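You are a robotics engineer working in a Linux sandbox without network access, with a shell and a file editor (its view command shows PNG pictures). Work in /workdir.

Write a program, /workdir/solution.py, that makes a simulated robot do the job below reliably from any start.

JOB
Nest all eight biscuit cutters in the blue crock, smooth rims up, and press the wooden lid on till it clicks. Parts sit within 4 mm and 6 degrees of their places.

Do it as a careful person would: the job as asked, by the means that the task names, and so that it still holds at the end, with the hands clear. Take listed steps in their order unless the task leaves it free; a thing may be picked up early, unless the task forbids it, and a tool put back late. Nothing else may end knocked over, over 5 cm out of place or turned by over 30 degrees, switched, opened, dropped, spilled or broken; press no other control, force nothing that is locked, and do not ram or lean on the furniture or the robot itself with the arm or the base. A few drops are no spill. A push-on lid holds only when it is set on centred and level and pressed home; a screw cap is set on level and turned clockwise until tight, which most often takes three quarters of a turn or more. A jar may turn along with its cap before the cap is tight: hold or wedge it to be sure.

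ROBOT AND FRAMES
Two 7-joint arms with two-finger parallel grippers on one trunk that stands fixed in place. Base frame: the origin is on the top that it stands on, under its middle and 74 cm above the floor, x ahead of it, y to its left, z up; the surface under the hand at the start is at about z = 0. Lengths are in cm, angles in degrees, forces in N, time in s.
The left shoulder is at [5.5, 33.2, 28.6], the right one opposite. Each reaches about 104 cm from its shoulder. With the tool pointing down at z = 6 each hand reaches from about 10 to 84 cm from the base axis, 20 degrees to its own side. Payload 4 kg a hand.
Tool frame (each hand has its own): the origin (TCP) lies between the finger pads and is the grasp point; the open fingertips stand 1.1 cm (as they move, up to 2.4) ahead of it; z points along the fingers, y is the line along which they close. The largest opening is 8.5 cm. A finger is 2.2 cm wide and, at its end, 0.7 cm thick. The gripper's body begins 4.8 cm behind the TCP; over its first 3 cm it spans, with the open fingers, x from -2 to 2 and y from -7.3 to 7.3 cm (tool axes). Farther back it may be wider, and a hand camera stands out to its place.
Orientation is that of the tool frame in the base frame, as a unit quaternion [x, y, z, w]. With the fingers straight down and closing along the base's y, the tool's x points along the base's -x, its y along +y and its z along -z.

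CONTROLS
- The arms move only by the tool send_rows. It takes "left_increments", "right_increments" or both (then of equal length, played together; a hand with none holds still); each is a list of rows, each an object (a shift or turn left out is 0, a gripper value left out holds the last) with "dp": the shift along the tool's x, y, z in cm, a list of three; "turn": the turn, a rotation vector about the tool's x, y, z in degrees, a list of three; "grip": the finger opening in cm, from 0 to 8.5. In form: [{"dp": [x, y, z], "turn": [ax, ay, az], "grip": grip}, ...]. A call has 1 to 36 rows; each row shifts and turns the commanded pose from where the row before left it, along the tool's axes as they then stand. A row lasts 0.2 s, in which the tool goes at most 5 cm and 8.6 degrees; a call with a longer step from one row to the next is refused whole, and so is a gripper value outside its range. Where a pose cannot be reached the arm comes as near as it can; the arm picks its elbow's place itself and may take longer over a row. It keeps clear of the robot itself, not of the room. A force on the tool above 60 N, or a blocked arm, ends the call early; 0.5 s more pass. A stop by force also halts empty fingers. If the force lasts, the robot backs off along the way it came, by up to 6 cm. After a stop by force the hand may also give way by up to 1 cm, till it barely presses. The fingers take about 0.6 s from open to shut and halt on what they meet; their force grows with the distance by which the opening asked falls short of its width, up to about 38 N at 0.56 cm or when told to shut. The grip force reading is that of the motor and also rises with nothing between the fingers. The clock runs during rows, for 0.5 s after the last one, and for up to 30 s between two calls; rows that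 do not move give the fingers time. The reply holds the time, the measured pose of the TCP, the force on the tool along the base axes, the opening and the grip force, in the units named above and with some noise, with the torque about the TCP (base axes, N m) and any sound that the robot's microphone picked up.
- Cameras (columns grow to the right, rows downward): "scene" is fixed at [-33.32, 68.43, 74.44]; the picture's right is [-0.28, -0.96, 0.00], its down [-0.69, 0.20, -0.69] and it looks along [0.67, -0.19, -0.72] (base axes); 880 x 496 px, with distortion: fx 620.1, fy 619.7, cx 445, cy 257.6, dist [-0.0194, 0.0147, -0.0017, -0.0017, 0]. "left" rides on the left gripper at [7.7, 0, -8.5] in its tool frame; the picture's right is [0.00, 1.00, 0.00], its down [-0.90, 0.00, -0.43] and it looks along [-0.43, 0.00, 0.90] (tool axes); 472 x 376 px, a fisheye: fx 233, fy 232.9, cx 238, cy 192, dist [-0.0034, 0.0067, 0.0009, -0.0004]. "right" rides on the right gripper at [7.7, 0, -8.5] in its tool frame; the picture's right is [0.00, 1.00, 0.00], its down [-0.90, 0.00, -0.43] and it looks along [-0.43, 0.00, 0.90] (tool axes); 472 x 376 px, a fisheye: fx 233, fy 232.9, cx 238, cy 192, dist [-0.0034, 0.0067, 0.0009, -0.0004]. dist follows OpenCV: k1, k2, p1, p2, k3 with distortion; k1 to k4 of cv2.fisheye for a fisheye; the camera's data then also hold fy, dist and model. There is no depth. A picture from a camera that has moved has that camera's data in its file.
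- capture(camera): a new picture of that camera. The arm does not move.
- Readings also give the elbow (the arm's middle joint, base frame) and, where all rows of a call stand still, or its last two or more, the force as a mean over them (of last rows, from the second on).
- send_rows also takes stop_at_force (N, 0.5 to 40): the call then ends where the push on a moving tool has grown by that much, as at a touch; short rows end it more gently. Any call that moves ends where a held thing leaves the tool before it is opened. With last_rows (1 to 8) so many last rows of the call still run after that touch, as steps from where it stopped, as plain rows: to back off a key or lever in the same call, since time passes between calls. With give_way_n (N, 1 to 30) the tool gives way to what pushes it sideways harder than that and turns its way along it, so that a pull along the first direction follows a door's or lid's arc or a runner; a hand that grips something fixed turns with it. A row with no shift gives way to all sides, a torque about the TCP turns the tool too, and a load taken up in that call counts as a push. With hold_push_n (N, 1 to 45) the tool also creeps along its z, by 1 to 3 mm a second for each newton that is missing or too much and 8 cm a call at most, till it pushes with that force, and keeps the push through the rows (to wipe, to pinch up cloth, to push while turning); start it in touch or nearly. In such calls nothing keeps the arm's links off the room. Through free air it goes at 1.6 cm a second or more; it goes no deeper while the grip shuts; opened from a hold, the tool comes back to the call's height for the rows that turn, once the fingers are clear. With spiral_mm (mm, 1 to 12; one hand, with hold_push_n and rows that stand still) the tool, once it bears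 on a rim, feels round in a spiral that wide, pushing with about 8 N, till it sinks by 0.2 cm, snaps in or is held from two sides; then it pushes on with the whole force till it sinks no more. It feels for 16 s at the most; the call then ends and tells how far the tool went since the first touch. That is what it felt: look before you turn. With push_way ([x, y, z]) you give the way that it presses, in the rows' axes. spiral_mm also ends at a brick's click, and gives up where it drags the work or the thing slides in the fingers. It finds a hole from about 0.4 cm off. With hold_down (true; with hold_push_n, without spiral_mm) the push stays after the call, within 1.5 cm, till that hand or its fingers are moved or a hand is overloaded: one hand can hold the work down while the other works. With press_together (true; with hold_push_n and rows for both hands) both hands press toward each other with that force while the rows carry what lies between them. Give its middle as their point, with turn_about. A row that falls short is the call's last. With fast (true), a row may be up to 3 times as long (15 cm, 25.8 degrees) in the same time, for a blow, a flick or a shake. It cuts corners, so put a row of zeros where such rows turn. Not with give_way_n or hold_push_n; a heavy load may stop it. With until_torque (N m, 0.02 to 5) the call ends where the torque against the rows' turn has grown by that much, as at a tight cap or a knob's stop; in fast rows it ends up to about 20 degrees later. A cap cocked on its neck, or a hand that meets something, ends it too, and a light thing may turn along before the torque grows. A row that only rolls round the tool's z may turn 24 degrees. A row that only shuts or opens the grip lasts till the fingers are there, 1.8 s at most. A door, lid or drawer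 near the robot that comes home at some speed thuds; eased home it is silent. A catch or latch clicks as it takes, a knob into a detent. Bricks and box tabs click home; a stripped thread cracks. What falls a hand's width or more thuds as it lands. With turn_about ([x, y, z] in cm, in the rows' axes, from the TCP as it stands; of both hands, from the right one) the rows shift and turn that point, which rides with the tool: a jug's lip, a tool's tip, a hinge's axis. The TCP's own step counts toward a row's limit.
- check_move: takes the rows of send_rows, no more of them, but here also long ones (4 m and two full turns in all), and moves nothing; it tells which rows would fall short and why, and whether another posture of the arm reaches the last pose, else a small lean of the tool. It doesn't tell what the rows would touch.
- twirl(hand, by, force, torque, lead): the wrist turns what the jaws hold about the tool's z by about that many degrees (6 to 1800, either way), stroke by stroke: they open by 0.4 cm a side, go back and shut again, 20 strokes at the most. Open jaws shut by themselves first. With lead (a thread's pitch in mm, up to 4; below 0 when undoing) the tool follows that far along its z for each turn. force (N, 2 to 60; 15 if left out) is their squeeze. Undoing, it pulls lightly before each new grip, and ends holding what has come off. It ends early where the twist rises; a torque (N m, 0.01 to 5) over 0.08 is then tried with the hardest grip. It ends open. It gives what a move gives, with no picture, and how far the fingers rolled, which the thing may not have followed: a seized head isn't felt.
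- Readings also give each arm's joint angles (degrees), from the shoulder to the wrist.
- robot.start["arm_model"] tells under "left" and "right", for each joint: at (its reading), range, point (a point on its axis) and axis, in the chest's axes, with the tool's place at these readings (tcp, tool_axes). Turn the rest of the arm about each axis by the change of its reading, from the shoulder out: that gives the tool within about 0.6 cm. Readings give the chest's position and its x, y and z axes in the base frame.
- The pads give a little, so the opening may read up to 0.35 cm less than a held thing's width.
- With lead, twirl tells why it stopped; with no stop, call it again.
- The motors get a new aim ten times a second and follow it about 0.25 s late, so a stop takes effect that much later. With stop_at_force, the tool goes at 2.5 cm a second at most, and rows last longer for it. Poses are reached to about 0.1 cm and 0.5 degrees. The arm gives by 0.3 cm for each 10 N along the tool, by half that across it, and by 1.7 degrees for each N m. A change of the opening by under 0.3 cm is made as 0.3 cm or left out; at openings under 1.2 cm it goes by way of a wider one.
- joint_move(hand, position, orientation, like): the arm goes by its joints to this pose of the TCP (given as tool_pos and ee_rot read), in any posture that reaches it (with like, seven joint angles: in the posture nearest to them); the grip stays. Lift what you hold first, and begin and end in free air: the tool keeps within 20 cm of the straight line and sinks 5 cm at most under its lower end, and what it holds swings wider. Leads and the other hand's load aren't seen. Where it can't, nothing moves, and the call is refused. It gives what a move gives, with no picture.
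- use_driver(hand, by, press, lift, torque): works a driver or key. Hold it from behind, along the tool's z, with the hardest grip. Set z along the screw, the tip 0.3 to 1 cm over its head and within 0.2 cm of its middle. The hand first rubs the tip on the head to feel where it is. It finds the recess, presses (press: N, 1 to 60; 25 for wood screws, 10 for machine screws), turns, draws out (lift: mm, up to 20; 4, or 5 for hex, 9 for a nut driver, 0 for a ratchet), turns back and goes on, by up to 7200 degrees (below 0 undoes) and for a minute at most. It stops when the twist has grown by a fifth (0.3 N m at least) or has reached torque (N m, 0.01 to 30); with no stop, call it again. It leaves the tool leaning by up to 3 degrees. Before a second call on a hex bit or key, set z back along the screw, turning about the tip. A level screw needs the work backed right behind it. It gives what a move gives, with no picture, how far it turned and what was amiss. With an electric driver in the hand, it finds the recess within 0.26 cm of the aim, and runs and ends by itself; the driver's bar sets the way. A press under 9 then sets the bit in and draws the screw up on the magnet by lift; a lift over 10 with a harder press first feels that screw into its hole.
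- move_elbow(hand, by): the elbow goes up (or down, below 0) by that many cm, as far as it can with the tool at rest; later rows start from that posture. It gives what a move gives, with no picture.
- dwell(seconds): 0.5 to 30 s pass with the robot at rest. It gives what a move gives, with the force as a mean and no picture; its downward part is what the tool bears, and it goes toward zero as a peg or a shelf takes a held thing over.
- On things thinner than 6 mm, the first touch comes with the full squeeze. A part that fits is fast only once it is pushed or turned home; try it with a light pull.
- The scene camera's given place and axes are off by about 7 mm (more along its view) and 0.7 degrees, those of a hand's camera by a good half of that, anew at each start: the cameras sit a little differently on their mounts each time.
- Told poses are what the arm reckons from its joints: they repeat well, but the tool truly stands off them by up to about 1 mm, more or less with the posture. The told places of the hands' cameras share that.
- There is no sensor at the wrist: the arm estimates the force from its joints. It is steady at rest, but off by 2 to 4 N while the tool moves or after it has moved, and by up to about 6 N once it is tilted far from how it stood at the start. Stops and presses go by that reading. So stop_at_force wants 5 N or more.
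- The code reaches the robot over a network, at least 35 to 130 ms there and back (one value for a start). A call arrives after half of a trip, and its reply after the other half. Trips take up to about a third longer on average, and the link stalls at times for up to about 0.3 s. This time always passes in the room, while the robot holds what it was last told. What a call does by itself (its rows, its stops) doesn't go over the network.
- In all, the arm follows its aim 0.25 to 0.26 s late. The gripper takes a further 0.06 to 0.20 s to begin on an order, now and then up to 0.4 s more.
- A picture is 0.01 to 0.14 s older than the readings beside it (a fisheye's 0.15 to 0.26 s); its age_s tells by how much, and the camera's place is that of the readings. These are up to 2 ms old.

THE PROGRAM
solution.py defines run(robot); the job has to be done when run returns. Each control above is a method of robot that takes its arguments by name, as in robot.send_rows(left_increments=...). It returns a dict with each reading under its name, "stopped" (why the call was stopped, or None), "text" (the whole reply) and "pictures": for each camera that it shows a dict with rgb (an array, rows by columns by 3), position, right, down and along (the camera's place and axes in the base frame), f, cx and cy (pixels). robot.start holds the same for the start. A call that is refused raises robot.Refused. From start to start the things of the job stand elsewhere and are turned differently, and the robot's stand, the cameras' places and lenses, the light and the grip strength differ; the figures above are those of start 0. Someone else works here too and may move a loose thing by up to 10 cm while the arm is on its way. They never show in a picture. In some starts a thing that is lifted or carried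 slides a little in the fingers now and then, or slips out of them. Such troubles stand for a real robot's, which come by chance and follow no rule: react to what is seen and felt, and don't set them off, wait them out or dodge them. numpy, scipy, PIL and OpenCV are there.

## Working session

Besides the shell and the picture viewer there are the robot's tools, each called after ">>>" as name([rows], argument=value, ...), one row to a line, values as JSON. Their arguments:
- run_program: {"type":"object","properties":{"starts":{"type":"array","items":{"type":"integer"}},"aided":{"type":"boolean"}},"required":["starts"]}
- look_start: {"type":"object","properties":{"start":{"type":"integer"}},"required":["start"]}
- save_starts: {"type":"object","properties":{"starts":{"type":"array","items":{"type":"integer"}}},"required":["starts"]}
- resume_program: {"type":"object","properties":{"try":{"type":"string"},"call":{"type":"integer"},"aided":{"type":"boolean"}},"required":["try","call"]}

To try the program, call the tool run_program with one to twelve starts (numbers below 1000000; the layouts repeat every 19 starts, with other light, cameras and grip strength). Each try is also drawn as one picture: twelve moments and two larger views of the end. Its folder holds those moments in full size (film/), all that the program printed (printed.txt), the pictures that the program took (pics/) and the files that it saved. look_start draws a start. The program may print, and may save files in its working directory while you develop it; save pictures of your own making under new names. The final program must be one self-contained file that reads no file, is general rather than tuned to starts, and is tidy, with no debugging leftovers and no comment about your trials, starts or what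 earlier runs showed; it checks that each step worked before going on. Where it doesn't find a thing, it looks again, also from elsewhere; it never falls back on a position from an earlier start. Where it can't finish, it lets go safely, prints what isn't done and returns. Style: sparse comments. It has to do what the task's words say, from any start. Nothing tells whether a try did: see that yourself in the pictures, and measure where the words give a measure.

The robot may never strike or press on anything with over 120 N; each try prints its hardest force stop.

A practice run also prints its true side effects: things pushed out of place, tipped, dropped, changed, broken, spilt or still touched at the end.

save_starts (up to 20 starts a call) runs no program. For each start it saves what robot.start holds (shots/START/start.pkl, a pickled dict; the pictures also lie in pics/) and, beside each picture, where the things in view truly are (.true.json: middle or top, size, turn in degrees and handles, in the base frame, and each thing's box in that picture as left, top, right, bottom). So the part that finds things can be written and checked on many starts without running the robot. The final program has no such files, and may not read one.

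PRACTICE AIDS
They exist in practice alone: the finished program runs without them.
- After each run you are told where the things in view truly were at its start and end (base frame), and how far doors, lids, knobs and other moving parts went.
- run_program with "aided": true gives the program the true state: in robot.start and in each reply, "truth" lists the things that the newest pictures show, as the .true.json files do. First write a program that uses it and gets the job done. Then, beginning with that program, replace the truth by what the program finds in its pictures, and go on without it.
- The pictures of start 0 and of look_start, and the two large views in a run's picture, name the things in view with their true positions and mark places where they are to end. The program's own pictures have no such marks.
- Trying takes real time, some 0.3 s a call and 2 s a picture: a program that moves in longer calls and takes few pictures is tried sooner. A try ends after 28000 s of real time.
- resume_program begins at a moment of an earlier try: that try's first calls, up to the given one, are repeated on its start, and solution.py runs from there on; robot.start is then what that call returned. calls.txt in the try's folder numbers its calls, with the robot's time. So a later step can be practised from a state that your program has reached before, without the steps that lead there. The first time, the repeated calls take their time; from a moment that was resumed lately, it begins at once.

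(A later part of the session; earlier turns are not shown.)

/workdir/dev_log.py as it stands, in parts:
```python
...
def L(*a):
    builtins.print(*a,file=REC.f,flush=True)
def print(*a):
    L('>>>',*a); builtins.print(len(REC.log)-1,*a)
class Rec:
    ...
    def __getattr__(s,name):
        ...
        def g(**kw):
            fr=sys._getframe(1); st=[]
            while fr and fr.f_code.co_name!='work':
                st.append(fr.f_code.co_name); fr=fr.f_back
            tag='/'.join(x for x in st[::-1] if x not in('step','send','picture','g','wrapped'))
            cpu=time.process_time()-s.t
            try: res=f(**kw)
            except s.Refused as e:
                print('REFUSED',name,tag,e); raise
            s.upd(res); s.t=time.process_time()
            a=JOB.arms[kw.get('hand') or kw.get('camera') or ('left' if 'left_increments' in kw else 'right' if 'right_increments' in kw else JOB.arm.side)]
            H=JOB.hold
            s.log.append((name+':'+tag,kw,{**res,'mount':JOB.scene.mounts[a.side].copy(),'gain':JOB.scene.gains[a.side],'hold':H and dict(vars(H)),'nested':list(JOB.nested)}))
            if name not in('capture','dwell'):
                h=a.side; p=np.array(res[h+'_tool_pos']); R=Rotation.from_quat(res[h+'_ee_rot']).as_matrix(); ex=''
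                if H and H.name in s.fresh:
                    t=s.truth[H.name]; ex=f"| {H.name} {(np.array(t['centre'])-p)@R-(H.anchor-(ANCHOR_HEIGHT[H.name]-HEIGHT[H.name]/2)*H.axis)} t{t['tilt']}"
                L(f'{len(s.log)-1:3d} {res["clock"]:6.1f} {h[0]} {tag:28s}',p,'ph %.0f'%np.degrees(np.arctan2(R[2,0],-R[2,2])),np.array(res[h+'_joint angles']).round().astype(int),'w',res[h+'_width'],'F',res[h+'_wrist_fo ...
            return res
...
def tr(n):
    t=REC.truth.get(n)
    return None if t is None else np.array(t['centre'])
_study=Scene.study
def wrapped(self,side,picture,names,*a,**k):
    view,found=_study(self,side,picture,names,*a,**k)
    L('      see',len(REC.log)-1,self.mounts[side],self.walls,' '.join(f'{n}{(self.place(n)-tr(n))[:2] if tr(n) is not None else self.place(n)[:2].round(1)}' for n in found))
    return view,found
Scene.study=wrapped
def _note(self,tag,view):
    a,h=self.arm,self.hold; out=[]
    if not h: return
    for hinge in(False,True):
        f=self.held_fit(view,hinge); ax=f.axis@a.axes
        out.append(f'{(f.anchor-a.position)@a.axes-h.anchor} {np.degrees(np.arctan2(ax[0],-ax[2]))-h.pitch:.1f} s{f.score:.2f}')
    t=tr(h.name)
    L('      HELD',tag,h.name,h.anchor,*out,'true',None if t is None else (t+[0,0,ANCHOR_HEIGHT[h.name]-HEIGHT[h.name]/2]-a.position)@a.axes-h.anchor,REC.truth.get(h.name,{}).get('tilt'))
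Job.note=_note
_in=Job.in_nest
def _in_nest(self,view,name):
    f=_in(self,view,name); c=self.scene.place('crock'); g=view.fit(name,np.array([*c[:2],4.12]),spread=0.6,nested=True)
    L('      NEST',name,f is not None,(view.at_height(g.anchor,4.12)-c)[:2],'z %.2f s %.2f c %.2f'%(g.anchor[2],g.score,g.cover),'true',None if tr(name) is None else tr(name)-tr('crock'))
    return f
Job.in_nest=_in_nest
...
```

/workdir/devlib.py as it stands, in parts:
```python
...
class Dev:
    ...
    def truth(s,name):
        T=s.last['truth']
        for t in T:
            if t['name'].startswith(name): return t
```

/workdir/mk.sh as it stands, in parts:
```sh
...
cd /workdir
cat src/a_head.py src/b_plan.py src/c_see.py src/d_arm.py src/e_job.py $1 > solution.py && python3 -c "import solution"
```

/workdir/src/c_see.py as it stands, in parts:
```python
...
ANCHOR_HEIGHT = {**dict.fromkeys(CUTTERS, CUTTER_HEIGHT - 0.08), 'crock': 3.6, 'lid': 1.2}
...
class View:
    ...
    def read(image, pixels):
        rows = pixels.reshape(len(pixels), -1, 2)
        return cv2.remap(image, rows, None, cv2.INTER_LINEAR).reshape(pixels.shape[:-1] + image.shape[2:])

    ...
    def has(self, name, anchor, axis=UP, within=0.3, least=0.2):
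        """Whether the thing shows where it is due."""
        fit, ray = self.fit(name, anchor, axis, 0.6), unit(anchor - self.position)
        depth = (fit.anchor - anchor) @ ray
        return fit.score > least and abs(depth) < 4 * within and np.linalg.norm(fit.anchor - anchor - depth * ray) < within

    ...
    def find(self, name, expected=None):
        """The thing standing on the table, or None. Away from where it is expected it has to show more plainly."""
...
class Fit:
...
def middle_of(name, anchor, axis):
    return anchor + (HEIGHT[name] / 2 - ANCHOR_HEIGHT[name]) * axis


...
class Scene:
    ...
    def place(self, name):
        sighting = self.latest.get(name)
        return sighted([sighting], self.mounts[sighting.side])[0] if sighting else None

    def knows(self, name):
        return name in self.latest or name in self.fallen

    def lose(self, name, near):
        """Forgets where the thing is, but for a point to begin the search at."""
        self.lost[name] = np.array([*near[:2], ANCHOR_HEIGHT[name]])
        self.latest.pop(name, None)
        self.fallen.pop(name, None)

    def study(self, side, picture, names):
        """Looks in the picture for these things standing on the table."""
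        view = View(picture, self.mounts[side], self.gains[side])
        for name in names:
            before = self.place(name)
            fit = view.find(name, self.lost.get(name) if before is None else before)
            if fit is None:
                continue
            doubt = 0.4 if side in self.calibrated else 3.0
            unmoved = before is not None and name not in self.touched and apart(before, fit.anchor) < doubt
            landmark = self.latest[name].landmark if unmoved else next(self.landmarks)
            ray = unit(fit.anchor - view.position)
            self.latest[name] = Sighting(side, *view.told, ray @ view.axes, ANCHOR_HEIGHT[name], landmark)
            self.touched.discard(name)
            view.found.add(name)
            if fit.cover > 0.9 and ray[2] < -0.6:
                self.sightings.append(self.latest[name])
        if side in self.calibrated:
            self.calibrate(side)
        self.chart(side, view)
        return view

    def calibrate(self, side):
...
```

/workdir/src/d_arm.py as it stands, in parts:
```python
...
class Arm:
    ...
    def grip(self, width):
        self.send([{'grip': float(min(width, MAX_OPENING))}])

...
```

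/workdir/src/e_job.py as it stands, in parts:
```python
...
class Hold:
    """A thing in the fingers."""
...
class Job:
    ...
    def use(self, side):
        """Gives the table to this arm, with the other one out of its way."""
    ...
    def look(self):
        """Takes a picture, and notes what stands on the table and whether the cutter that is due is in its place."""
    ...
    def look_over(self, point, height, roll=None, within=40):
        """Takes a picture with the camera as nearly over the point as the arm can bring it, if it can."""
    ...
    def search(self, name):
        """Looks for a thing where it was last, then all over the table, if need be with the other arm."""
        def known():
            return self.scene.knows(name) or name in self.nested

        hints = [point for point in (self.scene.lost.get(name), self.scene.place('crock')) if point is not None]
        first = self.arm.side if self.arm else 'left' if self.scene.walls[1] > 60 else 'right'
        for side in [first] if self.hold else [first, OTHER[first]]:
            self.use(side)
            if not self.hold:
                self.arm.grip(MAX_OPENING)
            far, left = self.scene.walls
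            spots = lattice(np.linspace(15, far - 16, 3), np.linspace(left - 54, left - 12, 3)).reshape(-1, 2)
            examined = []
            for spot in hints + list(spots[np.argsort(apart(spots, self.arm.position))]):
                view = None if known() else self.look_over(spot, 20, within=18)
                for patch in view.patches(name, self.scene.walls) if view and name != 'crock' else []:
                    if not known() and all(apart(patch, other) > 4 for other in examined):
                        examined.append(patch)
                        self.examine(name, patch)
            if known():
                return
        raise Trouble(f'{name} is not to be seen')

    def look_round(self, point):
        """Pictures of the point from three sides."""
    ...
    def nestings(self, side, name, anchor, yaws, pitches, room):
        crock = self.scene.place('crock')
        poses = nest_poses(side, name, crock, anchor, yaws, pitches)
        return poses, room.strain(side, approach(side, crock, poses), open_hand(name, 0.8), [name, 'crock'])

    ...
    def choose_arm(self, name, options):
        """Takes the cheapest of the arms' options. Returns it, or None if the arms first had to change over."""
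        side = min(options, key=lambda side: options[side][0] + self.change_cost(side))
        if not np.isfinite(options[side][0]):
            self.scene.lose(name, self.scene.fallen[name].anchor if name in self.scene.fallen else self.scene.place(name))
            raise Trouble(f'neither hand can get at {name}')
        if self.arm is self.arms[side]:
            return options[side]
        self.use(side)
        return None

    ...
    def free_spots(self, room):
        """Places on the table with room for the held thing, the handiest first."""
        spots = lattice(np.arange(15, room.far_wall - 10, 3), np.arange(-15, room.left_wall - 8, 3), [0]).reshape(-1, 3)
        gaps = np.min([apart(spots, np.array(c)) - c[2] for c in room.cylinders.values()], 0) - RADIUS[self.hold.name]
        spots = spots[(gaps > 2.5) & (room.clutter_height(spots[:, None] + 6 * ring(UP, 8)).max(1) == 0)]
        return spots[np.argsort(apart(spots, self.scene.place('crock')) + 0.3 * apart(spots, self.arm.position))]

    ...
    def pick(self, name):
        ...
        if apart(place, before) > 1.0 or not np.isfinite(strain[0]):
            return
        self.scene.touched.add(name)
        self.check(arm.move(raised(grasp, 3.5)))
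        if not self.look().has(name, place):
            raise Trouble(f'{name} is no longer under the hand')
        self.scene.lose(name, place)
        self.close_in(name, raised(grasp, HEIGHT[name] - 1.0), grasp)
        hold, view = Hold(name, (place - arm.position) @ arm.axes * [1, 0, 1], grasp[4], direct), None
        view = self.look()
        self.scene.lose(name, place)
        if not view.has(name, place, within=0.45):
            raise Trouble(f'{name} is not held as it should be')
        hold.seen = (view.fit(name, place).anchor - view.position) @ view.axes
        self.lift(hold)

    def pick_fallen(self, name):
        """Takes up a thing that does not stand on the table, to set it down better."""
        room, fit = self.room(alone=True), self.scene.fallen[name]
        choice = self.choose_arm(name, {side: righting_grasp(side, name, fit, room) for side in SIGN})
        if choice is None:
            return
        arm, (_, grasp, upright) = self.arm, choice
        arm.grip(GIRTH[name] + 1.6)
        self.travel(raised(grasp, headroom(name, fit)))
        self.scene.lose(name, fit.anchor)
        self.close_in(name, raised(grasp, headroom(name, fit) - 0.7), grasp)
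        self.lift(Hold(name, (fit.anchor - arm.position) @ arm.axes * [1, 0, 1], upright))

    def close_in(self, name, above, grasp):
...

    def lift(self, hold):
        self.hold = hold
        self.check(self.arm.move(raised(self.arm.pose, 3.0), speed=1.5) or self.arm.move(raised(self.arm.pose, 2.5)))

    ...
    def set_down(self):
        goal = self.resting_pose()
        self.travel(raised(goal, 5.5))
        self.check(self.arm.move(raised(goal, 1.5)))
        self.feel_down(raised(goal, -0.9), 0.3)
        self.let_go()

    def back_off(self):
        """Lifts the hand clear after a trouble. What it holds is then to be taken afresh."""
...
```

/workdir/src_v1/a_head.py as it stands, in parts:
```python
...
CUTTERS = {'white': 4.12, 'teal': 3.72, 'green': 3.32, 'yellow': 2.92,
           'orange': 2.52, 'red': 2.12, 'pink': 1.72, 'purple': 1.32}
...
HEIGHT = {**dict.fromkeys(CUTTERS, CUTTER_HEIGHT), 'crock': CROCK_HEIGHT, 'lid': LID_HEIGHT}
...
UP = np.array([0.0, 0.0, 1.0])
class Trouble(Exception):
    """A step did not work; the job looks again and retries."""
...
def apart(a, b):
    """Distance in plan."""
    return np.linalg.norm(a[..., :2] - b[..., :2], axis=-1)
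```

```bash
cd /workdir && python3 - <<'E'
p='src/e_job.py'; s=open(p).read()
s=s.replace('''        hold, view = Hold(name, (place - arm.position) @ arm.axes * [1, 0, 1], grasp[4], direct), None
        view = self.look()
        self.scene.lose(name, place)
        if not view.has(name, place, within=0.45):
            raise Trouble(f'{name} is not held as it should be')
        hold.seen = (view.fit(name, place).anchor - view.position) @ view.axes
        self.lift(hold)
''','''        self.hold = Hold(name, (place - arm.position) @ arm.axes * [1, 0, 1], grasp[4], direct)
        view = self.look()
        if not view.has(name, place, within=0.45):
            self.hold = None
            raise Trouble(f'{name} is not held as it should be')
        self.hold.seen = (view.fit(name, place).anchor - view.position) @ view.axes
        self.lift()
''')
s=s.replace('''        self.lift(Hold(name, (fit.anchor - arm.position) @ arm.axes * [1, 0, 1], upright))
''','''        self.hold = Hold(name, (fit.anchor - arm.position) @ arm.axes * [1, 0, 1], upright)
        self.lift()
''')
s=s.replace('''    def lift(self, hold):
        self.hold = hold
''','''    def lift(self):
''')
s=s.replace('''        crock = self.scene.place('crock')
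        poses = nest_poses''','''        crock = self.scene.last_known('crock')
        poses = nest_poses''')
s=s.replace("apart(spots, self.scene.place('crock')) + 0.3","apart(spots, self.scene.last_known('crock')) + 0.3")
s=s.replace("self.scene.lose(name, self.scene.fallen[name].anchor if name in self.scene.fallen else self.scene.place(name))","self.scene.lose(name, self.scene.last_known(name))")
s=s.replace("hints = [point for point in (self.scene.lost.get(name), self.scene.place('crock')) if point is not None]","hints = [point for point in (self.scene.last_known(name), self.scene.place('crock')) if point is not None]")
open(p,'w').write(s)
p='src/c_see.py'; s=open(p).read()
s=s.replace('''    def lose(self, name, near):''','''    def last_known(self, name):
        if name in self.fallen:
            return self.fallen[name].anchor
        return self.place(name) if name in self.latest else self.lost.get(name)

    def lose(self, name, near):''')
s=s.replace("view.find(name, self.lost.get(name) if before is None else before)","view.find(name, self.last_known(name))")
open(p,'w').write(s)
p='dev_log.py'; s=open(p).read()
s=s.replace("view,found=_study(self,side,picture,names,*a,**k)","view=_study(self,side,picture,names,*a,**k); found=view.found").replace("    return view,found\n","    return view\n")
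i=s.index('def _note'); j=s.index('_in=Job.in_nest')
s=s[:i]+'''_fs=Job.follow_slide
def _follow(self,view):
    a,h=self.arm,self.hold; before=h.anchor.copy(); t=tr(h.name)
    f=view.fit(h.name,view.position+view.axes@h.seen,a.axes@h.axis,1.2); raw=(f.anchor-view.position-view.axes@h.seen)@a.axes
    try: return _fs(self,view)
    finally: L('      HELD',h.name,'raw',raw,'s%.2f'%f.score,'SLID' if (h.anchor!=before).any() else '','left',None if t is None else (t+[0,0,ANCHOR_HEIGHT[h.name]-HEIGHT[h.name]/2]-a.position)@a.axes-h.anchor,REC.truth.get(h.name,{}).get('tilt'))
Job.follow_slide=_follow
'''+s[j:]
s=s.replace("f=_in(self,view,name); c=self.scene.place('crock'); g=","f=_in(self,view,name); c=self.scene.place('crock')\n    if c is None: return f\n    g=")
s=s.replace("(H.anchor-(ANCHOR_HEIGHT[H.name]-HEIGHT[H.name]/2)*H.axis)","middle_of(H.name,H.anchor,H.axis)")
s=s.replace("while fr and fr.f_code.co_name!='work':","while fr and fr.f_code.co_name not in('work','run'):")
open(p,'w').write(s)
E
cat > dev_flip.py <<'E'

def study_round(J,name,tag,axis=None):
    J.arm.grip(8.5); J.arm.read(REC.dwell(seconds=1.5)); t=REC.truth[name]; c=np.array(t['centre']); rng=np.random.default_rng(len(REC.log))
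    J.scene.fallen.pop(name,None); J.scene.latest.pop(name,None); J.dropped.add(name); nested=J.nested; J.nested=list(CUTTERS) if 0 else nested
    v=J.look_over(c+[*rng.uniform(-7,7,2),0],20,within=18)
    t=REC.truth[name]; c=np.array(t['centre'])
    vs=J.look_round(np.array([*(c[:2]+rng.uniform(-1.2,1.2,2)),2.0]))
    t=REC.truth[name]
    DATA.append(dict(name=name,tag=tag,axis=axis,truth=t,all=dict(REC.truth),far=v and v.lens,pics=[w.lens for w in vs],mount=J.scene.mounts[J.arm.side].copy(),gain=J.scene.gains[J.arm.side],walls=J.scene.walls.copy()))
    print('SAMPLE',name,tag,t['centre'],t['tilt'])
    return np.array(t['centre']),t['tilt']
DATA=[]
def work(J):
    J.search('crock') if not J.scene.knows('crock') else J.use('right')
    rng=np.random.default_rng(int(J.scene.walls.sum()*1000))
    for name in list(rng.permutation(list(CUTTERS)[:4])[:1])+list(rng.permutation(list(CUTTERS)[4:])[:3]):
        name=str(name)
        try:
            c,tilt=study_round(J,name,'upright',UP); axis=-UP
            for stage in('side','down'):
                fit=Fit(c-(HEIGHT[name]/2-ANCHOR_HEIGHT[name])*axis,axis,1,1); J.scene.fallen[name]=fit
                for _ in range(3):
                    if not J.hold: J.pick_fallen(name)
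                h=J.hold; print('hold pitch',h.pitch,'at',J.arm.pose)
                _lg=J.let_go
                def lg():
                    J.ax=J.arm.axes@h.axis; _lg()
                J.let_go=lg; J.set_down(); J.let_go=_lg; axis=J.ax
                c,tilt=study_round(J,name,stage,-axis)
            J.scene.fallen[name]=Fit(c-1.5*UP,-UP,1,1)
        except Trouble as e:
            print('Trouble',name,e); J.back_off()
            if J.hold: J.set_down()
            J.scene.fallen[name]=Fit(np.array(REC.truth[name]['centre']),np.array([1.,0,0]),1,1)
    pickle.dump(DATA,open('data.pkl','wb'))
Job.work=work
E
cat dev_log.py dev_flip.py > /tmp/x.py; ./mk.sh /tmp/x.py; sed -n '/^def pose_at/,/return/p' src/b_plan.py
```

```text
def pose_at(side, point, in_tool, yaw, pitch):
    """Poses that bring the tool point in_tool to the base point."""
    yaw, pitch = np.broadcast_arrays(np.asarray(yaw, float), np.asarray(pitch, float))
    pose = np.zeros(yaw.shape + (5,))
    pose[..., 3], pose[..., 4] = yaw, pitch
    pose[..., :3] = point - np.einsum('...ij,...j->...i', tool_axes(pose), np.asarray(in_tool, float))
    return unwound(side, pose)
```

>>> run_program(starts=[3,7], aided=true)

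```text
start 3: the program ran to its end; ended at 512 s after 245 calls; force stops 0; side effects: none; picture: runs/012_start3/film.png
truly, at the start (base frame, cm): stoneware crock middle [35.1, 13.3, 2.2], turned -98.0 degrees; white biscuit cutter middle [58.8, 21.0, 1.6], turned 72.0 degrees; teal biscuit cutter middle [45.4, 28.3, 1.6], turned -99.0 degrees; green biscuit cutter middle [23.1, 3.5, 1.6], turned 173.0 degrees; yellow biscuit cutter middle [21.1, 22.6, 1.6], turned -123.0 degrees; orange biscuit cutter middle [31.0, -5.9, 1.6], turned 40.0 degrees; red biscuit cutter middle [21.6, 11.7, 1.6], turned 55.0 degrees; pink biscuit cutter middle [31.3, 39.9, 1.6], turned 100.0 degrees; purple biscuit cutter middle [42.2, -0.2, 1.6], turned -164.0 degrees; wooden lid middle [58.5, 3.2, 1.8], turned 45.0 degrees; gingerbread door gable middle [42.4, -18.8, 5.2], turned -90.0 degrees; gingerbread side wall middle [38.6, -18.8, 3.6], turned -90.0 degrees; gingerbread side wall middle [34.8, -18.8, 3.6], turned -90.0 degrees; gingerbread back gable middle [46.2, -18.8, 5.2], turned -90.0 degrees; wall biscuit holder middle [40.5, -18.8, 0.9], turned -90.0 degrees; gingerbread roof panel middle [27.0, -18.8, 1.1], turned 0.0 degrees
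truly, at the end (base frame, cm): 
22 REFUSED joint_move study_round/look_round/travel/swing it found no way there; nothing moved
29 SAMPLE yellow upright [21.1, 22.6, 1.6] 0
34 Trouble yellow the fingers missed yellow
50 SAMPLE red upright [21.6, 11.7, 1.6] 0
58 hold pitch 130.0 at [ 20.16  12.06   8.91 345.   -50.  ]
58 REFUSED joint_move set_down/travel/swing it found no way there; nothing moved
78 SAMPLE red side [18.0, 12.5, 1.6] 0
85 hold pitch -143.26024699645149 at [ 17.11  12.68   9.36 166.89  30.  ]
104 SAMPLE red down [23.5, 11.8, 2.1] 90
118 SAMPLE purple upright [42.2, -0.2, 1.6] 0
125 hold pitch -140.0 at [ 40.97   0.31   9.31 157.5   40.  ]
145 SAMPLE purple side [39.1, 0.1, 1.3] 90
152 hold pitch 49.75623543217132 at [ 37.58   1.27   8.41 322.51 -40.  ]
172 SAMPLE purple down [36.1, 3.0, 1.6] 180
186 SAMPLE orange upright [31.0, -5.9, 1.6] 0
193 hold pitch 140.0 at [ 32.03  -5.33   9.07 210.   -40.  ]
213 SAMPLE orange side [33.0, -3.1, 2.5] 90
221 hold pitch -49.831112053330614 at [ 31.51  -2.24   9.37 150.13  40.  ]
243 SAMPLE orange down [45.1, 8.9, 1.6] 180

start 7: the program ran to its end; ended at 291 s after 120 calls; force stops 0; side effects: none; picture: runs/012_start7/film.png
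truly, at the start (base frame, cm): stoneware crock middle [30.2, 16.6, 2.2], turned 176.0 degrees; white biscuit cutter middle [17.6, 27.1, 1.6], turned -116.0 degrees; teal biscuit cutter middle [43.6, 14.8, 1.6], turned -48.0 degrees; green biscuit cutter middle [55.2, 14.7, 1.6], turned -114.0 degrees; yellow biscuit cutter middle [43.5, 37.9, 1.6], turned 169.0 degrees; orange biscuit cutter middle [31.9, 6.4, 1.6], turned -91.0 degrees; red biscuit cutter middle [51.7, 24.7, 1.6], turned -104.0 degrees; pink biscuit cutter middle [14.0, 10.3, 1.6], turned -121.0 degrees; purple biscuit cutter middle [21.9, 1.8, 1.6], turned 37.0 degrees; wooden lid middle [53.2, 0.6, 1.8], turned -155.0 degrees; gingerbread door gable middle [42.4, -18.8, 5.2], turned -90.0 degrees; gingerbread side wall middle [38.6, -18.8, 3.6], turned -90.0 degrees; gingerbread side wall middle [34.8, -18.8, 3.6], turned -90.0 degrees; gingerbread back gable middle [46.2, -18.8, 5.2], turned -90.0 degrees; wall biscuit holder middle [40.5, -18.8, 0.9], turned -90.0 degrees; gingerbread roof panel middle [27.0, -18.8, 1.1], turned 0.0 degrees
truly, at the end (base frame, cm): stoneware crock middle [30.2, 16.6, 2.2], turned 176.0 degrees; white biscuit cutter middle [52.1, 23.6, 1.6], turned 178.0 degrees; teal biscuit cutter middle [43.6, 14.8, 1.6], turned -48.0 degrees; green biscuit cutter middle [55.2, 14.7, 1.6], turned -114.0 degrees; yellow biscuit cutter middle [43.5, 37.9, 1.6], turned 169.0 degrees; orange biscuit cutter middle [38.8, 5.9, 2.5], turned 15.0 degrees; red biscuit cutter middle [51.6, 30.7, 1.6], turned -87.0 degrees; pink biscuit cutter middle [14.0, 10.3, 1.6], turned -121.0 degrees; purple biscuit cutter middle [21.9, 1.8, 1.6], turned 37.0 degrees; wooden lid middle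 [53.2, 0.6, 1.8], turned -155.0 degrees; gingerbread door gable middle [42.4, -18.8, 5.2], turned -90.0 degrees; gingerbread side wall middle [38.6, -18.8, 3.6], turned -90.0 degrees; gingerbread side wall middle [34.8, -18.8, 3.6], turned -90.0 degrees; gingerbread back gable middle [46.2, -18.8, 5.2], turned -90.0 degrees; wall biscuit holder middle [40.5, -18.8, 0.9], turned -90.0 degrees; gingerbread roof panel middle [27.0, -18.8, 1.1], turned 0.0 degrees
26 REFUSED joint_move study_round/look_round/travel/swing it found no way there; nothing moved
29 SAMPLE white upright [17.6, 27.1, 1.6] 0
37 hold pitch -140.0 at [ 17.82  26.66   8.36 300.    40.  ]
59 SAMPLE white side [24.2, 10.3, 4.1] 90
63 Trouble white the fingers met something on the way to white
79 SAMPLE red upright [51.7, 24.7, 1.6] 0
83 Trouble red the fingers met something on the way to red
99 SAMPLE orange upright [31.9, 6.4, 1.6] 0
107 hold pitch 140.0 at [ 32.46   5.36   9.07 120.   -40.  ]
107 REFUSED joint_move set_down/travel/swing it found no way there; nothing moved
114 Trouble orange no clear way for the right arm
118 Trouble purple no clear way for the right arm
```

```bash
cd /workdir && grep -v "^      " runs/012_start3/dev.txt | sed -n 8,80p | cut -c1-230; echo; grep -v "^      " runs/012_start7/dev.txt | sed -n 8,100p | cut -c1-230
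```

```text
 14   35.4 r study_round/grip             [34.67 10.84 17.01] ph 0 [  58   36    2   82   -1   62 -119] w 8.52 F [0.2, -1.1, 2.1]    
 16   39.9 r study_round/look_over/travel/swing [17.02 21.63 19.99] ph 0 [ 79  38   0  71   0  70 -90] w 8.52 F [1.1, -0.8, 1.6]    
 19   43.3 r study_round/look_round/travel/swing [19.97 22.27 12.19] ph -10 [ 70  45   0  74 -11  62 -80] w 8.52 F [0.3, -0.6, 0.6]    
 22   47.3 r study_round/look_round/travel/swing [20.56 17.65 10.84] ph 16 [  83   42    1   86   19   55 -106] w 8.52 F [0.4, 0.0, 1.1]    
>>> REFUSED joint_move study_round/look_round/travel/swing it found no way there; nothing moved
 23   51.7 r study_round/look_round/travel/swing/move [11.9  18.77  9.85] ph 50 [  94   50  -26  104   81   72 -149] w 8.52 F [0.9, -0.8, -0.3]    
 26   59.9 r study_round/look_round/travel/swing [13.97 16.75 11.82] ph -13 [ 75  43   0  81 -10  66 -40] w 8.52 F [-0.4, 0.5, 1.3]    
 27   63.3 r study_round/look_round/travel/swing [20.1  22.04 12.15] ph -10 [76 52 -1 61  3 77 12] w 8.52 F [-1.1, -0.3, 0.9]    
>>> SAMPLE yellow upright [21.1, 22.6, 1.6] 0
 30   66.1 r pick_fallen/grip             [20.12 22.03 12.18] ph -10 [76 52 -1 61  3 77 12] w 7.4 F [-1.2, -0.3, 0.9]    
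 31   73.0 r pick_fallen/travel/swing     [22.15 22.59  8.02] ph 40 [ 55  66  -4  52 -29  87 130] w 7.4 F [-1.4, -0.4, 2.6]    
 32   74.3 r pick_fallen/close_in/feel_down/move [22.14 22.61  7.32] ph 40 [ 55  66  -4  52 -29  86 130] w 7.4 F [-0.5, -0.8, 2.0]    
 33   76.9 r pick_fallen/close_in/feel_down/move [22.09 22.58  3.46] ph 40 [ 56  69  -3  52 -30  84 133] w 7.4 F [-1.0, 0.0, 1.2]    
 34   78.3 r pick_fallen/close_in/grip    [22.1  22.59  3.5 ] ph 40 [ 56  69  -3  52 -30  84 133] w 0.0 F [-1.0, 0.0, 1.2]    
>>> Trouble yellow the fingers missed yellow
 35   79.3 r back_off/grip                [22.1  22.59  3.5 ] ph 40 [ 56  69  -3  52 -30  84 133] w 0.81 F [-1.0, 0.0, 1.3]    
 36   81.9 r back_off/move                [22.19 22.6  10.96] ph 40 [ 55  63  -4  51 -29  89 129] w 0.81 F [-1.3, -1.4, 1.5]    
 37   83.3 r study_round/grip             [22.11 22.59 10.96] ph 40 [ 55  63  -4  51 -29  89 129] w 8.52 F [-0.5, -0.9, 1.6]    
 39   87.8 r study_round/look_over/travel/swing [26.69 12.29 19.99] ph -0 [ 64  31  -2  85   1  64 134] w 8.52 F [1.1, -0.8, 1.4]    
 42   91.5 r study_round/look_round/travel/swing [20.93 11.31 12.18] ph -10 [ 76  30  -1 105  14  40 116] w 8.52 F [0.8, -0.3, 0.4]    
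 45   96.2 r study_round/look_round/travel/swing [29.63 10.03  9.91] ph 50 [ 38  61  -4  66 -32  90 142] w 8.52 F [0.4, -1.2, 0.9]    
 48  104.8 r study_round/look_round/travel/swing [20.76 11.   12.16] ph -10 [73 38 -1 88  5 62 21] w 8.52 F [0.4, -0.5, 1.6]    
>>> SAMPLE red upright [21.6, 11.7, 1.6] 0
 51  107.2 r pick_fallen/grip             [20.77 10.98 12.25] ph -10 [73 38 -1 88  5 63 21] w 5.84 F [-0.1, -1.2, 0.8]    
 52  109.1 r pick_fallen/travel/swing     [17.8  10.28  8.02] ph -25 [86 45 -2 90 23 63 37] w 5.84 F [0.1, -0.6, 0.4]    
 53  111.2 r pick_fallen/travel/swing     [20.21 12.05  7.99] ph -50 [99 54 -1 91 48 70 34] w 5.84 F [0.4, -1.0, -0.6]    
 54  112.6 r pick_fallen/close_in/feel_down/move [20.19 12.1   7.34] ph -50 [99 54 -1 91 49 70 33] w 5.84 F [1.8, -1.0, 0.0]    
 55  115.2 r pick_fallen/close_in/feel_down/move [20.2 12.1  3.5] ph -50 [99 59 -1 91 50 67 30] w 5.84 F [1.7, 1.0, -0.2]    
 56  116.9 r pick_fallen/close_in/grip    [20.19 12.1   3.49] ph -50 [99 59 -1 91 50 67 30] w 4.24 F [2.0, 0.2, -0.5]    
 57  118.3 r pick_fallen/lift/move        [20.17 12.04  6.48] ph -50 [99 55 -1 91 49 69 32] w 4.24 F [0.6, 0.4, -0.4] | red [-0.01  0.05 -0.01] t0   
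 58  119.7 r pick_fallen/lift/move        [20.13 12.05  9.03] ph -50 [98 52 -2 91 48 72 34] w 4.24 F [1.2, 0.3, 0.3] | red [ 0.07  0.02 -0.02] t0   
>>> hold pitch 130.0 at [ 20.16  12.06   8.91 345.   -50.  ]
>>> REFUSED joint_move set_down/travel/swing it found no way there; nothing moved
 59  121.3 r set_down/travel/swing/move   [20.27 12.35  9.02] ph -43 [94 53 -1 83 37 75 37] w 4.24 F [0.9, 0.7, 1.2] | red [ 0.03 -0.   -0.07] t7   
 60  122.3 r set_down/move                [20.27 12.35  9.03] ph -43 [94 53 -1 83 37 75 37] w 4.24 F [0.9, 0.6, 1.2] | red [ 0.03 -0.01 -0.06] t7   
 61  123.3 r set_down/feel_down/move      [20.27 12.35  9.03] ph -43 [94 53 -1 83 37 75 37] w 4.24 F [0.8, 0.7, 1.2] | red [ 0.03 -0.01 -0.06] t7   
 62  124.8 r set_down/lg/let_go/grip      [20.27 12.35  9.02] ph -43 [94 53 -1 83 37 75 37] w 5.04 F [0.9, 0.7, 1.3]    
 63  127.0 r set_down/lg/let_go/move      [20.25 12.35 12.5 ] ph -43 [94 49 -1 82 37 78 40] w 5.04 F [0.7, -0.1, 0.6]    
 64  128.2 r study_round/grip             [20.25 12.35 12.48] ph -43 [94 49 -1 82 37 78 40] w 8.52 F [0.7, -0.2, 0.6]    
 66  132.0 r study_round/look_over/travel/swing [24.93  6.95 17.22] ph -26 [78 35 -1 89 23 72 45] w 8.52 F [-0.2, -0.3, 1.2]    
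 67  134.0 r study_round/look_over/travel/swing [23.92 10.22 20.03] ph 0 [66 27 -2 92  1 61 44] w 8.52 F [0.5, -0.9, 0.1]    
 70  137.3 r study_round/look_round/travel/swing [17.1  12.57 12.21] ph -10 [80 39  1 88  5 62 30] w 8.52 F [-0.5, -0.8, 0.9]    
 73  145.4 r study_round/look_round/travel/swing [24.71  8.32  9.91] ph 50 [ 35  49  -3  97 -47  67 145] w 8.52 F [-0.5, -2.0, 1.5]    
 76  150.7 r study_round/look_round/travel/swing [17.18 12.94 12.16] ph -10 [ 80  30  -1 105  12  38 128] w 8.52 F [1.4, -0.7, 0.1]    
>>> SAMPLE red side [18.0, 12.5, 1.6] 0
 79  153.4 r pick_fallen/grip             [17.18 12.93 12.14] ph -10 [ 80  30  -1 105  12  38 128] w 5.84 F [1.4, -0.8, 0.1]    
 80  167.2 r pick_fallen/travel/swing     [17.17 12.65  8.72] ph 30 [  95   43    1   96   34   56 -130] w 5.84 F [1.7, -1.3, -0.6]    
 81  168.6 r pick_fallen/close_in/feel_down/move [17.15 12.69  8.02] ph 30 [  95   44    2   96   34   55 -131] w 5.84 F [0.7, -0.9, 1.0]    
 82  171.4 r pick_fallen/close_in/feel_down/move [17.06 12.68  3.8 ] ph 30 [  96   48    3   97   35   50 -134] w 5.84 F [0.3, -1.5, 0.9]    
 83  173.1 r pick_fallen/close_in/grip    [17.06 12.69  3.82] ph 30 [  96   48    3   97   35   50 -134] w 4.2 F [0.4, -1.5, 1.0]    
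 84  174.4 r pick_fallen/lift/move        [17.06 12.68  6.84] ph 30 [  96   45    2   96   34   54 -132] w 4.2 F [-0.7, -0.2, 0.3] | red [-0.01 -0.04  0.02] t0   
 85  176.0 r pick_fallen/lift/move        [17.14 12.68  9.39] ph 30 [  96   42    2   96   33   56 -130] w 4.2 F [0.2, 0.3, 0.2] | red [ 0.03 -0.04 -0.02] t0   
>>> hold pitch -143.26024699645149 at [ 17.11  12.68   9.36 166.89  30.  ]
 86  186.6 r set_down/travel/swing        [21.88 11.98  8.83] ph -53 [100  50  -2 104  64  63  28] w 4.2 F [1.7, 0.4, 0.0] | red [0.12 0.01 0.01] t83   
 87  188.0 r set_down/move                [21.9  11.95  4.85] ph -53 [100  55  -1 104  66  60  24] w 4.2 F [1.7, -0.7, 0.9] | red [0.16 0.04 0.01] t83   
 88  190.2 r set_down/feel_down/move      [21.9  12.06  3.56] ph -53 [100  57  -1 103  67  60  22] w 4.2 F [0.9, 0.5, 1.3] | red [ 0.09  0.03 -0.05] t83  stopped in row 8 (right hand): the force on the tool changed by as much as w
 89  191.4 r set_down/lg/let_go/grip      [21.91 12.04  3.55] ph -53 [100  57  -1 103  67  60  22] w 5.08 F [1.2, 0.2, 0.8]    
 90  193.6 r set_down/lg/let_go/move      [21.9  12.01  7.05] ph -53 [100  52  -2 104  65  62  26] w 5.08 F [1.2, 0.3, 0.1]    
 91  194.8 r study_round/grip             [21.9  12.01  7.04] ph -53 [100  52  -2 104  65  62  27] w 8.48 F [0.5, 0.2, 0.4]    
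 93  201.0 r study_round/look_over/travel/swing [30.29  7.43 20.05] ph -0 [57 28 -3 90  1 62 44] w 8.48 F [-0.5, 0.0, 0.0]    
 96  204.2 r study_round/look_round/travel/swing [23.48 11.46 12.16] ph -10 [71 40 -1 86  7 63 29] w 8.48 F [0.7, -0.8, 1.0]    
 99  212.6 r study_round/look_round/travel/swing [29.73  5.36  9.94] ph 50 [ 25  47  -4 104 -54  61 147] w 8.48 F [-1.1, -2.3, 2.0]    
102  218.3 r study_round/look_round/travel/swing [23.56 11.75 12.21] ph -10 [ 72  31  -2 103  12  39 128] w 8.48 F [0.1, 1.1, -0.9]    
>>> SAMPLE red down [23.5, 11.8, 2.1] 90
105  220.6 r study_round/grip             [23.57 11.73 12.19] ph -10 [ 72  31  -2 103  12  39 128] w 8.48 F [0.2, 1.0, -0.9]    
107  225.1 r study_round/look_over/travel/swing [49.28 -0.55 19.98] ph 0 [ 37  36   1  75   0  68 136] w 8.48 F [-0.4, -0.6, 0.7]    
110  228.9 r study_round/look_round/travel/swing [42.41  0.37 12.24] ph -10 [ 47  33  -1  99  13  43 116] w 8.48 F [1.9, 0.7, -0.4]    
113  235.8 r study_round/look_round/travel/swing [42.13  0.14 12.21] ph -10 [45 41  0 82  4 65 20] w 8.48 F [-0.1, -0.3, 0.1]    
116  242.6 r study_round/look_round/travel/swing [41.98  0.5  12.23] ph -10 [ 37  37   0  90 -12  56 -67] w 8.48 F [-0.7, -1.1, 1.9]    
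>>> SAMPLE purple upright [42.2, -0.2, 1.6] 0
119  245.7 r pick_fallen/grip             [41.97  0.51 12.21] ph -10 [ 37  37   0  91 -12  55 -67] w 4.24 F [-0.5, -0.8, 2.1]    
120  250.1 r pick_fallen/travel/swing     [40.93  0.35  8.44] ph 40 [  69   43    1  107   58   48 -138] w 4.24 F [0.8, -0.6, -0.1]    
121  251.5 r pick_fallen/close_in/feel_down/move [40.94  0.32  7.74] ph 40 [  69   44    2  107   59   47 -139] w 4.24 F [0.9, -0.1, 0.7]    

 14   35.6 r study_round/grip             [34.86 12.1  16.98] ph -0 [  58   37    2   80   -2   63 -118] w 8.51 F [-0.2, -0.3, 1.1]    
 16   44.5 r study_round/look_over/travel/swing [18.59 21.12 19.99] ph -0 [76 38 -2 72  1 70 -1] w 8.51 F [0.1, 0.3, -1.0]    
 19   54.8 r study_round/look_round/travel/swing [21.13 19.02  9.89] ph 50 [ 48  44  -2 113 -88  45 150] w 8.51 F [1.0, -1.3, -1.1]    
 22   59.1 r study_round/look_round/travel/swing [21.04 20.26 10.02] ph 48 [ 48  48  -3  99 -64  52 136] w 8.51 F [1.2, -0.9, 0.0]    
 23   69.1 r study_round/look_round/travel/swing [18.06 27.32 12.05] ph -20 [ 71  63   0  40 -15  91 -47] w 8.51 F [0.9, -1.3, 0.5]    
 26   74.2 r study_round/look_round/travel/swing [18.5  21.55  7.86] ph 10 [ 82  44   1  86  12  46 -75] w 8.51 F [0.1, 0.7, -0.7]    
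>>> REFUSED joint_move study_round/look_round/travel/swing it found no way there; nothing moved
 27   78.7 r study_round/look_round/travel/swing/move [ 9.44 21.33  6.91] ph 50 [  88   55  -34  110   98   72 -151] w 8.51 F [1.2, 1.0, 0.0]    
>>> SAMPLE white upright [17.6, 27.1, 1.6] 0
 30   81.2 r pick_fallen/grip             [ 9.47 21.33  6.9 ] ph 50 [  88   55  -34  110   98   72 -151] w 8.51 F [1.2, 1.1, 0.0]    
 31   92.3 r pick_fallen/travel/swing     [21.86 16.45 16.8 ] ph 10 [72 29 -1 95  1 45 -4] w 8.51 F [0.6, 0.6, -1.3]    cpu 2.9
 32   99.6 r pick_fallen/travel/swing     [17.93 26.62  7.4 ] ph 40 [ 60  47  -4 100 -75  32 124] w 8.51 F [-0.8, -0.8, -0.4]    
 33  101.0 r pick_fallen/close_in/feel_down/move [17.93 26.58  6.75] ph 40 [ 60  48  -4 101 -76  31 126] w 8.51 F [0.4, -0.7, 0.6]    
 34  103.6 r pick_fallen/close_in/feel_down/move [17.87 26.66  2.79] ph 40 [ 59  52  -6 100 -83  29 134] w 8.51 F [1.5, -0.8, 1.2]    
 35  105.1 r pick_fallen/close_in/grip    [17.88 26.66  2.83] ph 40 [ 59  52  -6 100 -83  29 134] w 8.25 F [1.4, -0.7, 1.4]    
 36  106.7 r pick_fallen/lift/move        [17.83 26.67  5.84] ph 40 [ 60  49  -4 100 -78  31 128] w 8.25 F [1.7, -0.5, -2.3] | white [-0.03  0.02 -0.01] t0   
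 37  108.1 r pick_fallen/lift/move        [17.89 26.64  8.41] ph 40 [ 61  46  -3 100 -74  32 122] w 8.25 F [0.1, -1.0, -2.5] | white [ 0.03 -0.02  0.  ] t0   
>>> hold pitch -140.0 at [ 17.82  26.66   8.36 300.    40.  ]
 38  113.8 r set_down/travel/swing        [15.59 18.56  9.98] ph 12 [ 75  36  -1  98 -11  36  43] w 8.25 F [-1.1, 0.3, -1.4] | white [-0.01 -0.04 -0.05] t29   
 39  117.8 r set_down/travel/swing        [21.14 21.43 12.91] ph -46 [98 47  0 89 55 61 52] w 8.25 F [-1.4, -0.7, -1.2] | white [ 0.03 -0.05 -0.01] t86   
 40  118.9 r set_down/travel/swing        [19.76 23.87 10.09] ph -50 [100  54   0  85  59  63  48] w 8.25 F [-0.6, 0.1, 0.5] | white [-0.03 -0.03 -0.  ] t90   
 41  120.3 r set_down/move                [19.82 23.82  6.08] ph -50 [100  58   0  85  61  60  44] w 8.25 F [-1.1, 0.5, 0.6] | white [ 0.    0.03 -0.05] t90   
 42  122.6 r set_down/feel_down/move      [19.79 23.83  4.61] ph -50 [100  59   1  85  61  60  43] w 8.25 F [-0.4, -0.2, 3.5] | white [ 0.01  0.01 -0.01] t90  stopped in row 8 (right hand): the force on the tool changed by as much
 43  123.9 r set_down/lg/let_go/grip      [19.79 23.83  4.6 ] ph -50 [100  59   1  85  61  60  43] w 8.51 F [-0.2, 0.2, 2.7]    
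 44  126.1 r set_down/lg/let_go/move      [19.82 23.86  8.08] ph -50 [100  56   0  85  60  62  46] w 8.51 F [-1.3, 0.7, -1.4]    
 45  126.9 r study_round/grip             [19.81 23.86  8.05] ph -50 [100  56   0  85  60  62  46] w 8.51 F [-1.3, 0.7, -1.4]    
 47  130.9 r study_round/look_over/travel/swing [25.13 18.28 10.14] ph -44 [92 46 -1 98 62 53 47] w 8.51 F [-1.2, 1.8, -0.2]    
 48  134.8 r study_round/look_over/travel/swing [24.46 22.78 20.  ] ph -0 [72 43  1 63 -1 74  0] w 8.51 F [0.3, 0.2, -1.2]    
 51  139.0 r study_round/look_round/travel/swing [24.76  7.28 12.17] ph -10 [66 37 -1 92  2 61  8] w 8.51 F [0.5, 0.8, 1.6]    
 54  148.6 r study_round/look_round/travel/swing [31.9   2.04  9.87] ph 50 [ 22  50  -4  97 -44  68 147] w 8.51 F [1.0, -1.7, 0.4]    
 57  154.6 r study_round/look_round/travel/swing [25.1   7.54 12.25] ph -10 [ 70  30  -1 106  15  42  98] w 8.51 F [1.1, -0.6, -0.4]    
>>> SAMPLE white side [24.2, 10.3, 4.1] 90
 60  157.1 r pick_fallen/grip             [25.11  7.52 12.21] ph -10 [ 70  30  -1 106  15  42  98] w 8.51 F [1.1, -0.6, -0.6]    
 61  165.7 r pick_fallen/travel/swing     [24.16 10.33 11.46] ph 0 [ 68  34   1  98   0  48 -60] w 8.51 F [0.9, 0.8, -0.9]    
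 62  167.1 r pick_fallen/close_in/feel_down/move [24.18 10.28 10.76] ph 0 [ 68  35   0  98   0  47 -60] w 8.51 F [-0.8, 0.5, 0.0]    
 63  170.6 r pick_fallen/close_in/feel_down/move [24.28 10.34  5.29] ph 0 [ 67  40   0 101   0  39 -60] w 8.55 F [-0.4, 0.6, -1.1]   stopped in row 15 (right hand): the force on the tool changed by as much as was asked; the comman
>>> Trouble white the fingers met something on the way to white
 64  171.4 r back_off/grip                [24.17 10.32  5.27] ph 0 [ 68  40   0 101   0  39 -60] w 8.55 F [-0.2, 0.9, -0.8]    
 65  173.6 r back_off/move                [24.18 10.28 11.  ] ph 0 [ 68  34   1  98   0  47 -60] w 8.55 F [0.8, 1.1, -3.1]    
 66  174.4 r study_round/grip             [24.18 10.28 10.99] ph 0 [ 68  34   1  98   0  47 -60] w 8.55 F [0.8, 1.1, -3.1]    
 68  180.4 r study_round/look_over/travel/swing [46.45 19.57 19.96] ph -0 [52 56 -1 36  1 88  0] w 8.55 F [0.1, 0.4, -1.4]    
 71  189.7 r study_round/look_round/travel/swing [50.95 16.2   9.92] ph 50 [ 31  49   0  98 -94  36 134] w 8.55 F [0.8, 0.2, 0.1]    
 74  197.8 r study_round/look_round/travel/swing [50.62 25.18 15.14] ph -20 [ 60  63   0  34  18  76 109] w 8.55 F [-1.7, 1.2, -1.8]    
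 77  206.5 r study_round/look_round/travel/swing [49.25 22.74 11.48] ph 10 [ 54  57   0  50   3  64 -17] w 8.55 F [-0.9, 0.4, -0.7]    
>>> SAMPLE red upright [51.7, 24.7, 1.6] 0
 80  209.4 r pick_fallen/grip             [49.25 22.75 11.49] ph 10 [ 54  57   0  50   3  64 -17] w 8.55 F [-0.8, 0.3, -0.4]    
 81  216.4 r pick_fallen/travel/swing     [52.27 23.67  8.25] ph 40 [ 34  69  -3  42 -40  70 100] w 8.55 F [1.1, -1.5, -0.5]    
 82  217.9 r pick_fallen/close_in/feel_down/move [52.35 23.68  7.99] ph 40 [ 34  70  -3  42 -40  69 100] w 8.55 F [0.7, -3.1, 4.7]    
 83  220.7 r pick_fallen/close_in/feel_down/move [52.26 23.58  4.2 ] ph 40 [ 34  73  -2  42 -42  68 102] w 8.36 F [2.1, -1.9, -0.5]   stopped in row 11 (right hand): the force on the tool changed by as much as was asked; the comma
>>> Trouble red the fingers met something on the way to red
 84  222.0 r back_off/grip                [52.23 23.61  4.22] ph 40 [ 34  73  -2  42 -42  68 102] w 8.51 F [1.7, -1.3, -1.7]    
 85  224.4 r back_off/move                [52.29 23.57 10.99] ph 40 [ 34  67  -2  42 -40  72  98] w 8.51 F [0.7, 0.1, -2.0]    
 86  225.2 r study_round/grip             [52.27 23.57 10.91] ph 40 [ 34  67  -2  42 -40  72  98] w 8.51 F [0.7, 0.0, -2.1]    
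 88  230.3 r study_round/look_over/travel/swing [32.81  9.29 20.03] ph -0 [ 56  31  -2  84   1  64 134] w 8.51 F [0.3, 1.4, -1.5]    
 91  233.9 r study_round/look_round/travel/swing [32.64  6.87 12.2 ] ph -10 [ 61  32  -1 102  13  41 116] w 8.51 F [0.8, 0.5, 0.7]    
 94  238.9 r study_round/look_round/travel/swing [40.61  3.44  9.88] ph 50 [ 24  63  -4  63 -32  92 141] w 8.51 F [1.0, -2.9, -1.9]    
 97  248.8 r study_round/look_round/travel/swing [34.69  9.15 11.61] ph -30 [ 53  61   0  49  -4 100  -8] w 8.51 F [1.1, -1.9, 0.1]    
>>> SAMPLE orange upright [31.9, 6.4, 1.6] 0
100  251.6 r pick_fallen/grip             [34.69  9.17 11.67] ph -30 [ 53  61   0  49  -4 100  -8] w 6.62 F [1.1, -1.3, 0.7]    
101  253.6 r pick_fallen/travel/swing     [31.4   4.97  8.17] ph -34 [ 43  54   0  74 -19  81 -28] w 6.62 F [1.1, -2.2, 1.0]    
102  256.5 r pick_fallen/travel/swing     [32.52  5.37  8.15] ph -40 [ 30  42  -1 112 -62  46 -38] w 6.62 F [0.0, -1.0, -1.4]    
103  257.9 r pick_fallen/close_in/feel_down/move [32.49  5.45  7.48] ph -40 [ 29  43  -1 112 -63  46 -37] w 6.62 F [1.2, -0.8, 1.2]    
104  260.5 r pick_fallen/close_in/feel_down/move [32.49  5.41  3.58] ph -40 [ 28  48  -3 112 -66  42 -30] w 6.62 F [-0.1, -2.6, 0.8]    
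105  262.2 r pick_fallen/close_in/grip    [32.51  5.37  3.59] ph -40 [ 28  48  -3 112 -66  42 -30] w 5.03 F [-0.7, -2.6, 0.3]    
106  263.6 r pick_fallen/lift/move        [32.51  5.41  6.58] ph -40 [ 29  44  -2 112 -63  45 -35] w 5.03 F [1.2, -0.9, -2.0] | orange [ 0.02  0.04 -0.03] t0   
107  265.0 r pick_fallen/lift/move        [32.51  5.33  9.12] ph -40 [ 30  40  -1 112 -61  47 -39] w 5.03 F [0.4, -0.4, -1.6] | orange [-0.01  0.    0.05] t0   
>>> hold pitch 140.0 at [ 32.46   5.36   9.07 120.   -40.  ]
>>> REFUSED joint_move set_down/travel/swing it found no way there; nothing moved
108  273.0 r set_down/travel/swing/move   [39.56  4.07  9.27] ph 50 [-21  75 -72 110  45  25  47] w 5.03 F [1.2, -1.4, -2.0] | orange [ 0.04 -0.04 -0.  ] t90   
109  274.6 r set_down/move                [39.56  4.11  5.27] ph 50 [-20  78 -68 110  47  21  48] w 5.03 F [0.6, -1.2, 1.0] | orange [ 0.01 -0.06 -0.03] t90   
110  277.0 r set_down/feel_down/move      [39.56  4.05  3.64] ph 50 [-19  80 -66 110  48  20  49] w 5.03 F [0.1, -0.8, -0.7] | orange [ 0.07 -0.04 -0.01] t90  stopped in row 9 (right hand): the force on the tool changed by as much
111  278.0 r set_down/lg/let_go/grip      [39.55  4.05  3.63] ph 50 [-19  80 -66 110  48  20  49] w 5.85 F [0.1, -0.8, -1.4]    
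112  280.2 r set_down/lg/let_go/move      [39.64  4.03  7.17] ph 50 [-20  76 -70 110  46  23  48] w 5.85 F [-0.1, -1.3, -1.1]    
113  281.4 r study_round/grip             [39.63  4.04  7.16] ph 50 [-20  77 -70 110  45  24  48] w 8.51 F [0.7, -1.6, -0.9]    
>>> Trouble orange no clear way for the right arm
115  286.1 r back_off/grip                [39.63  4.04  7.16] ph 50 [-20  77 -70 110  45  24  48] w 8.51 F [0.6, -1.8, -0.8]    
116  287.9 r back_off/move                [39.6   4.01 10.98] ph 50 [-21  73 -74 110  42  27  47] w 8.51 F [0.3, -2.5, -1.6]    
117  288.7 r study_round/grip             [39.58  4.02 10.95] ph 50 [-21  73 -74 110  42  27  47] w 8.51 F [0.2, -2.4, -1.6]    
>>> Trouble purple no clear way for the right arm
```

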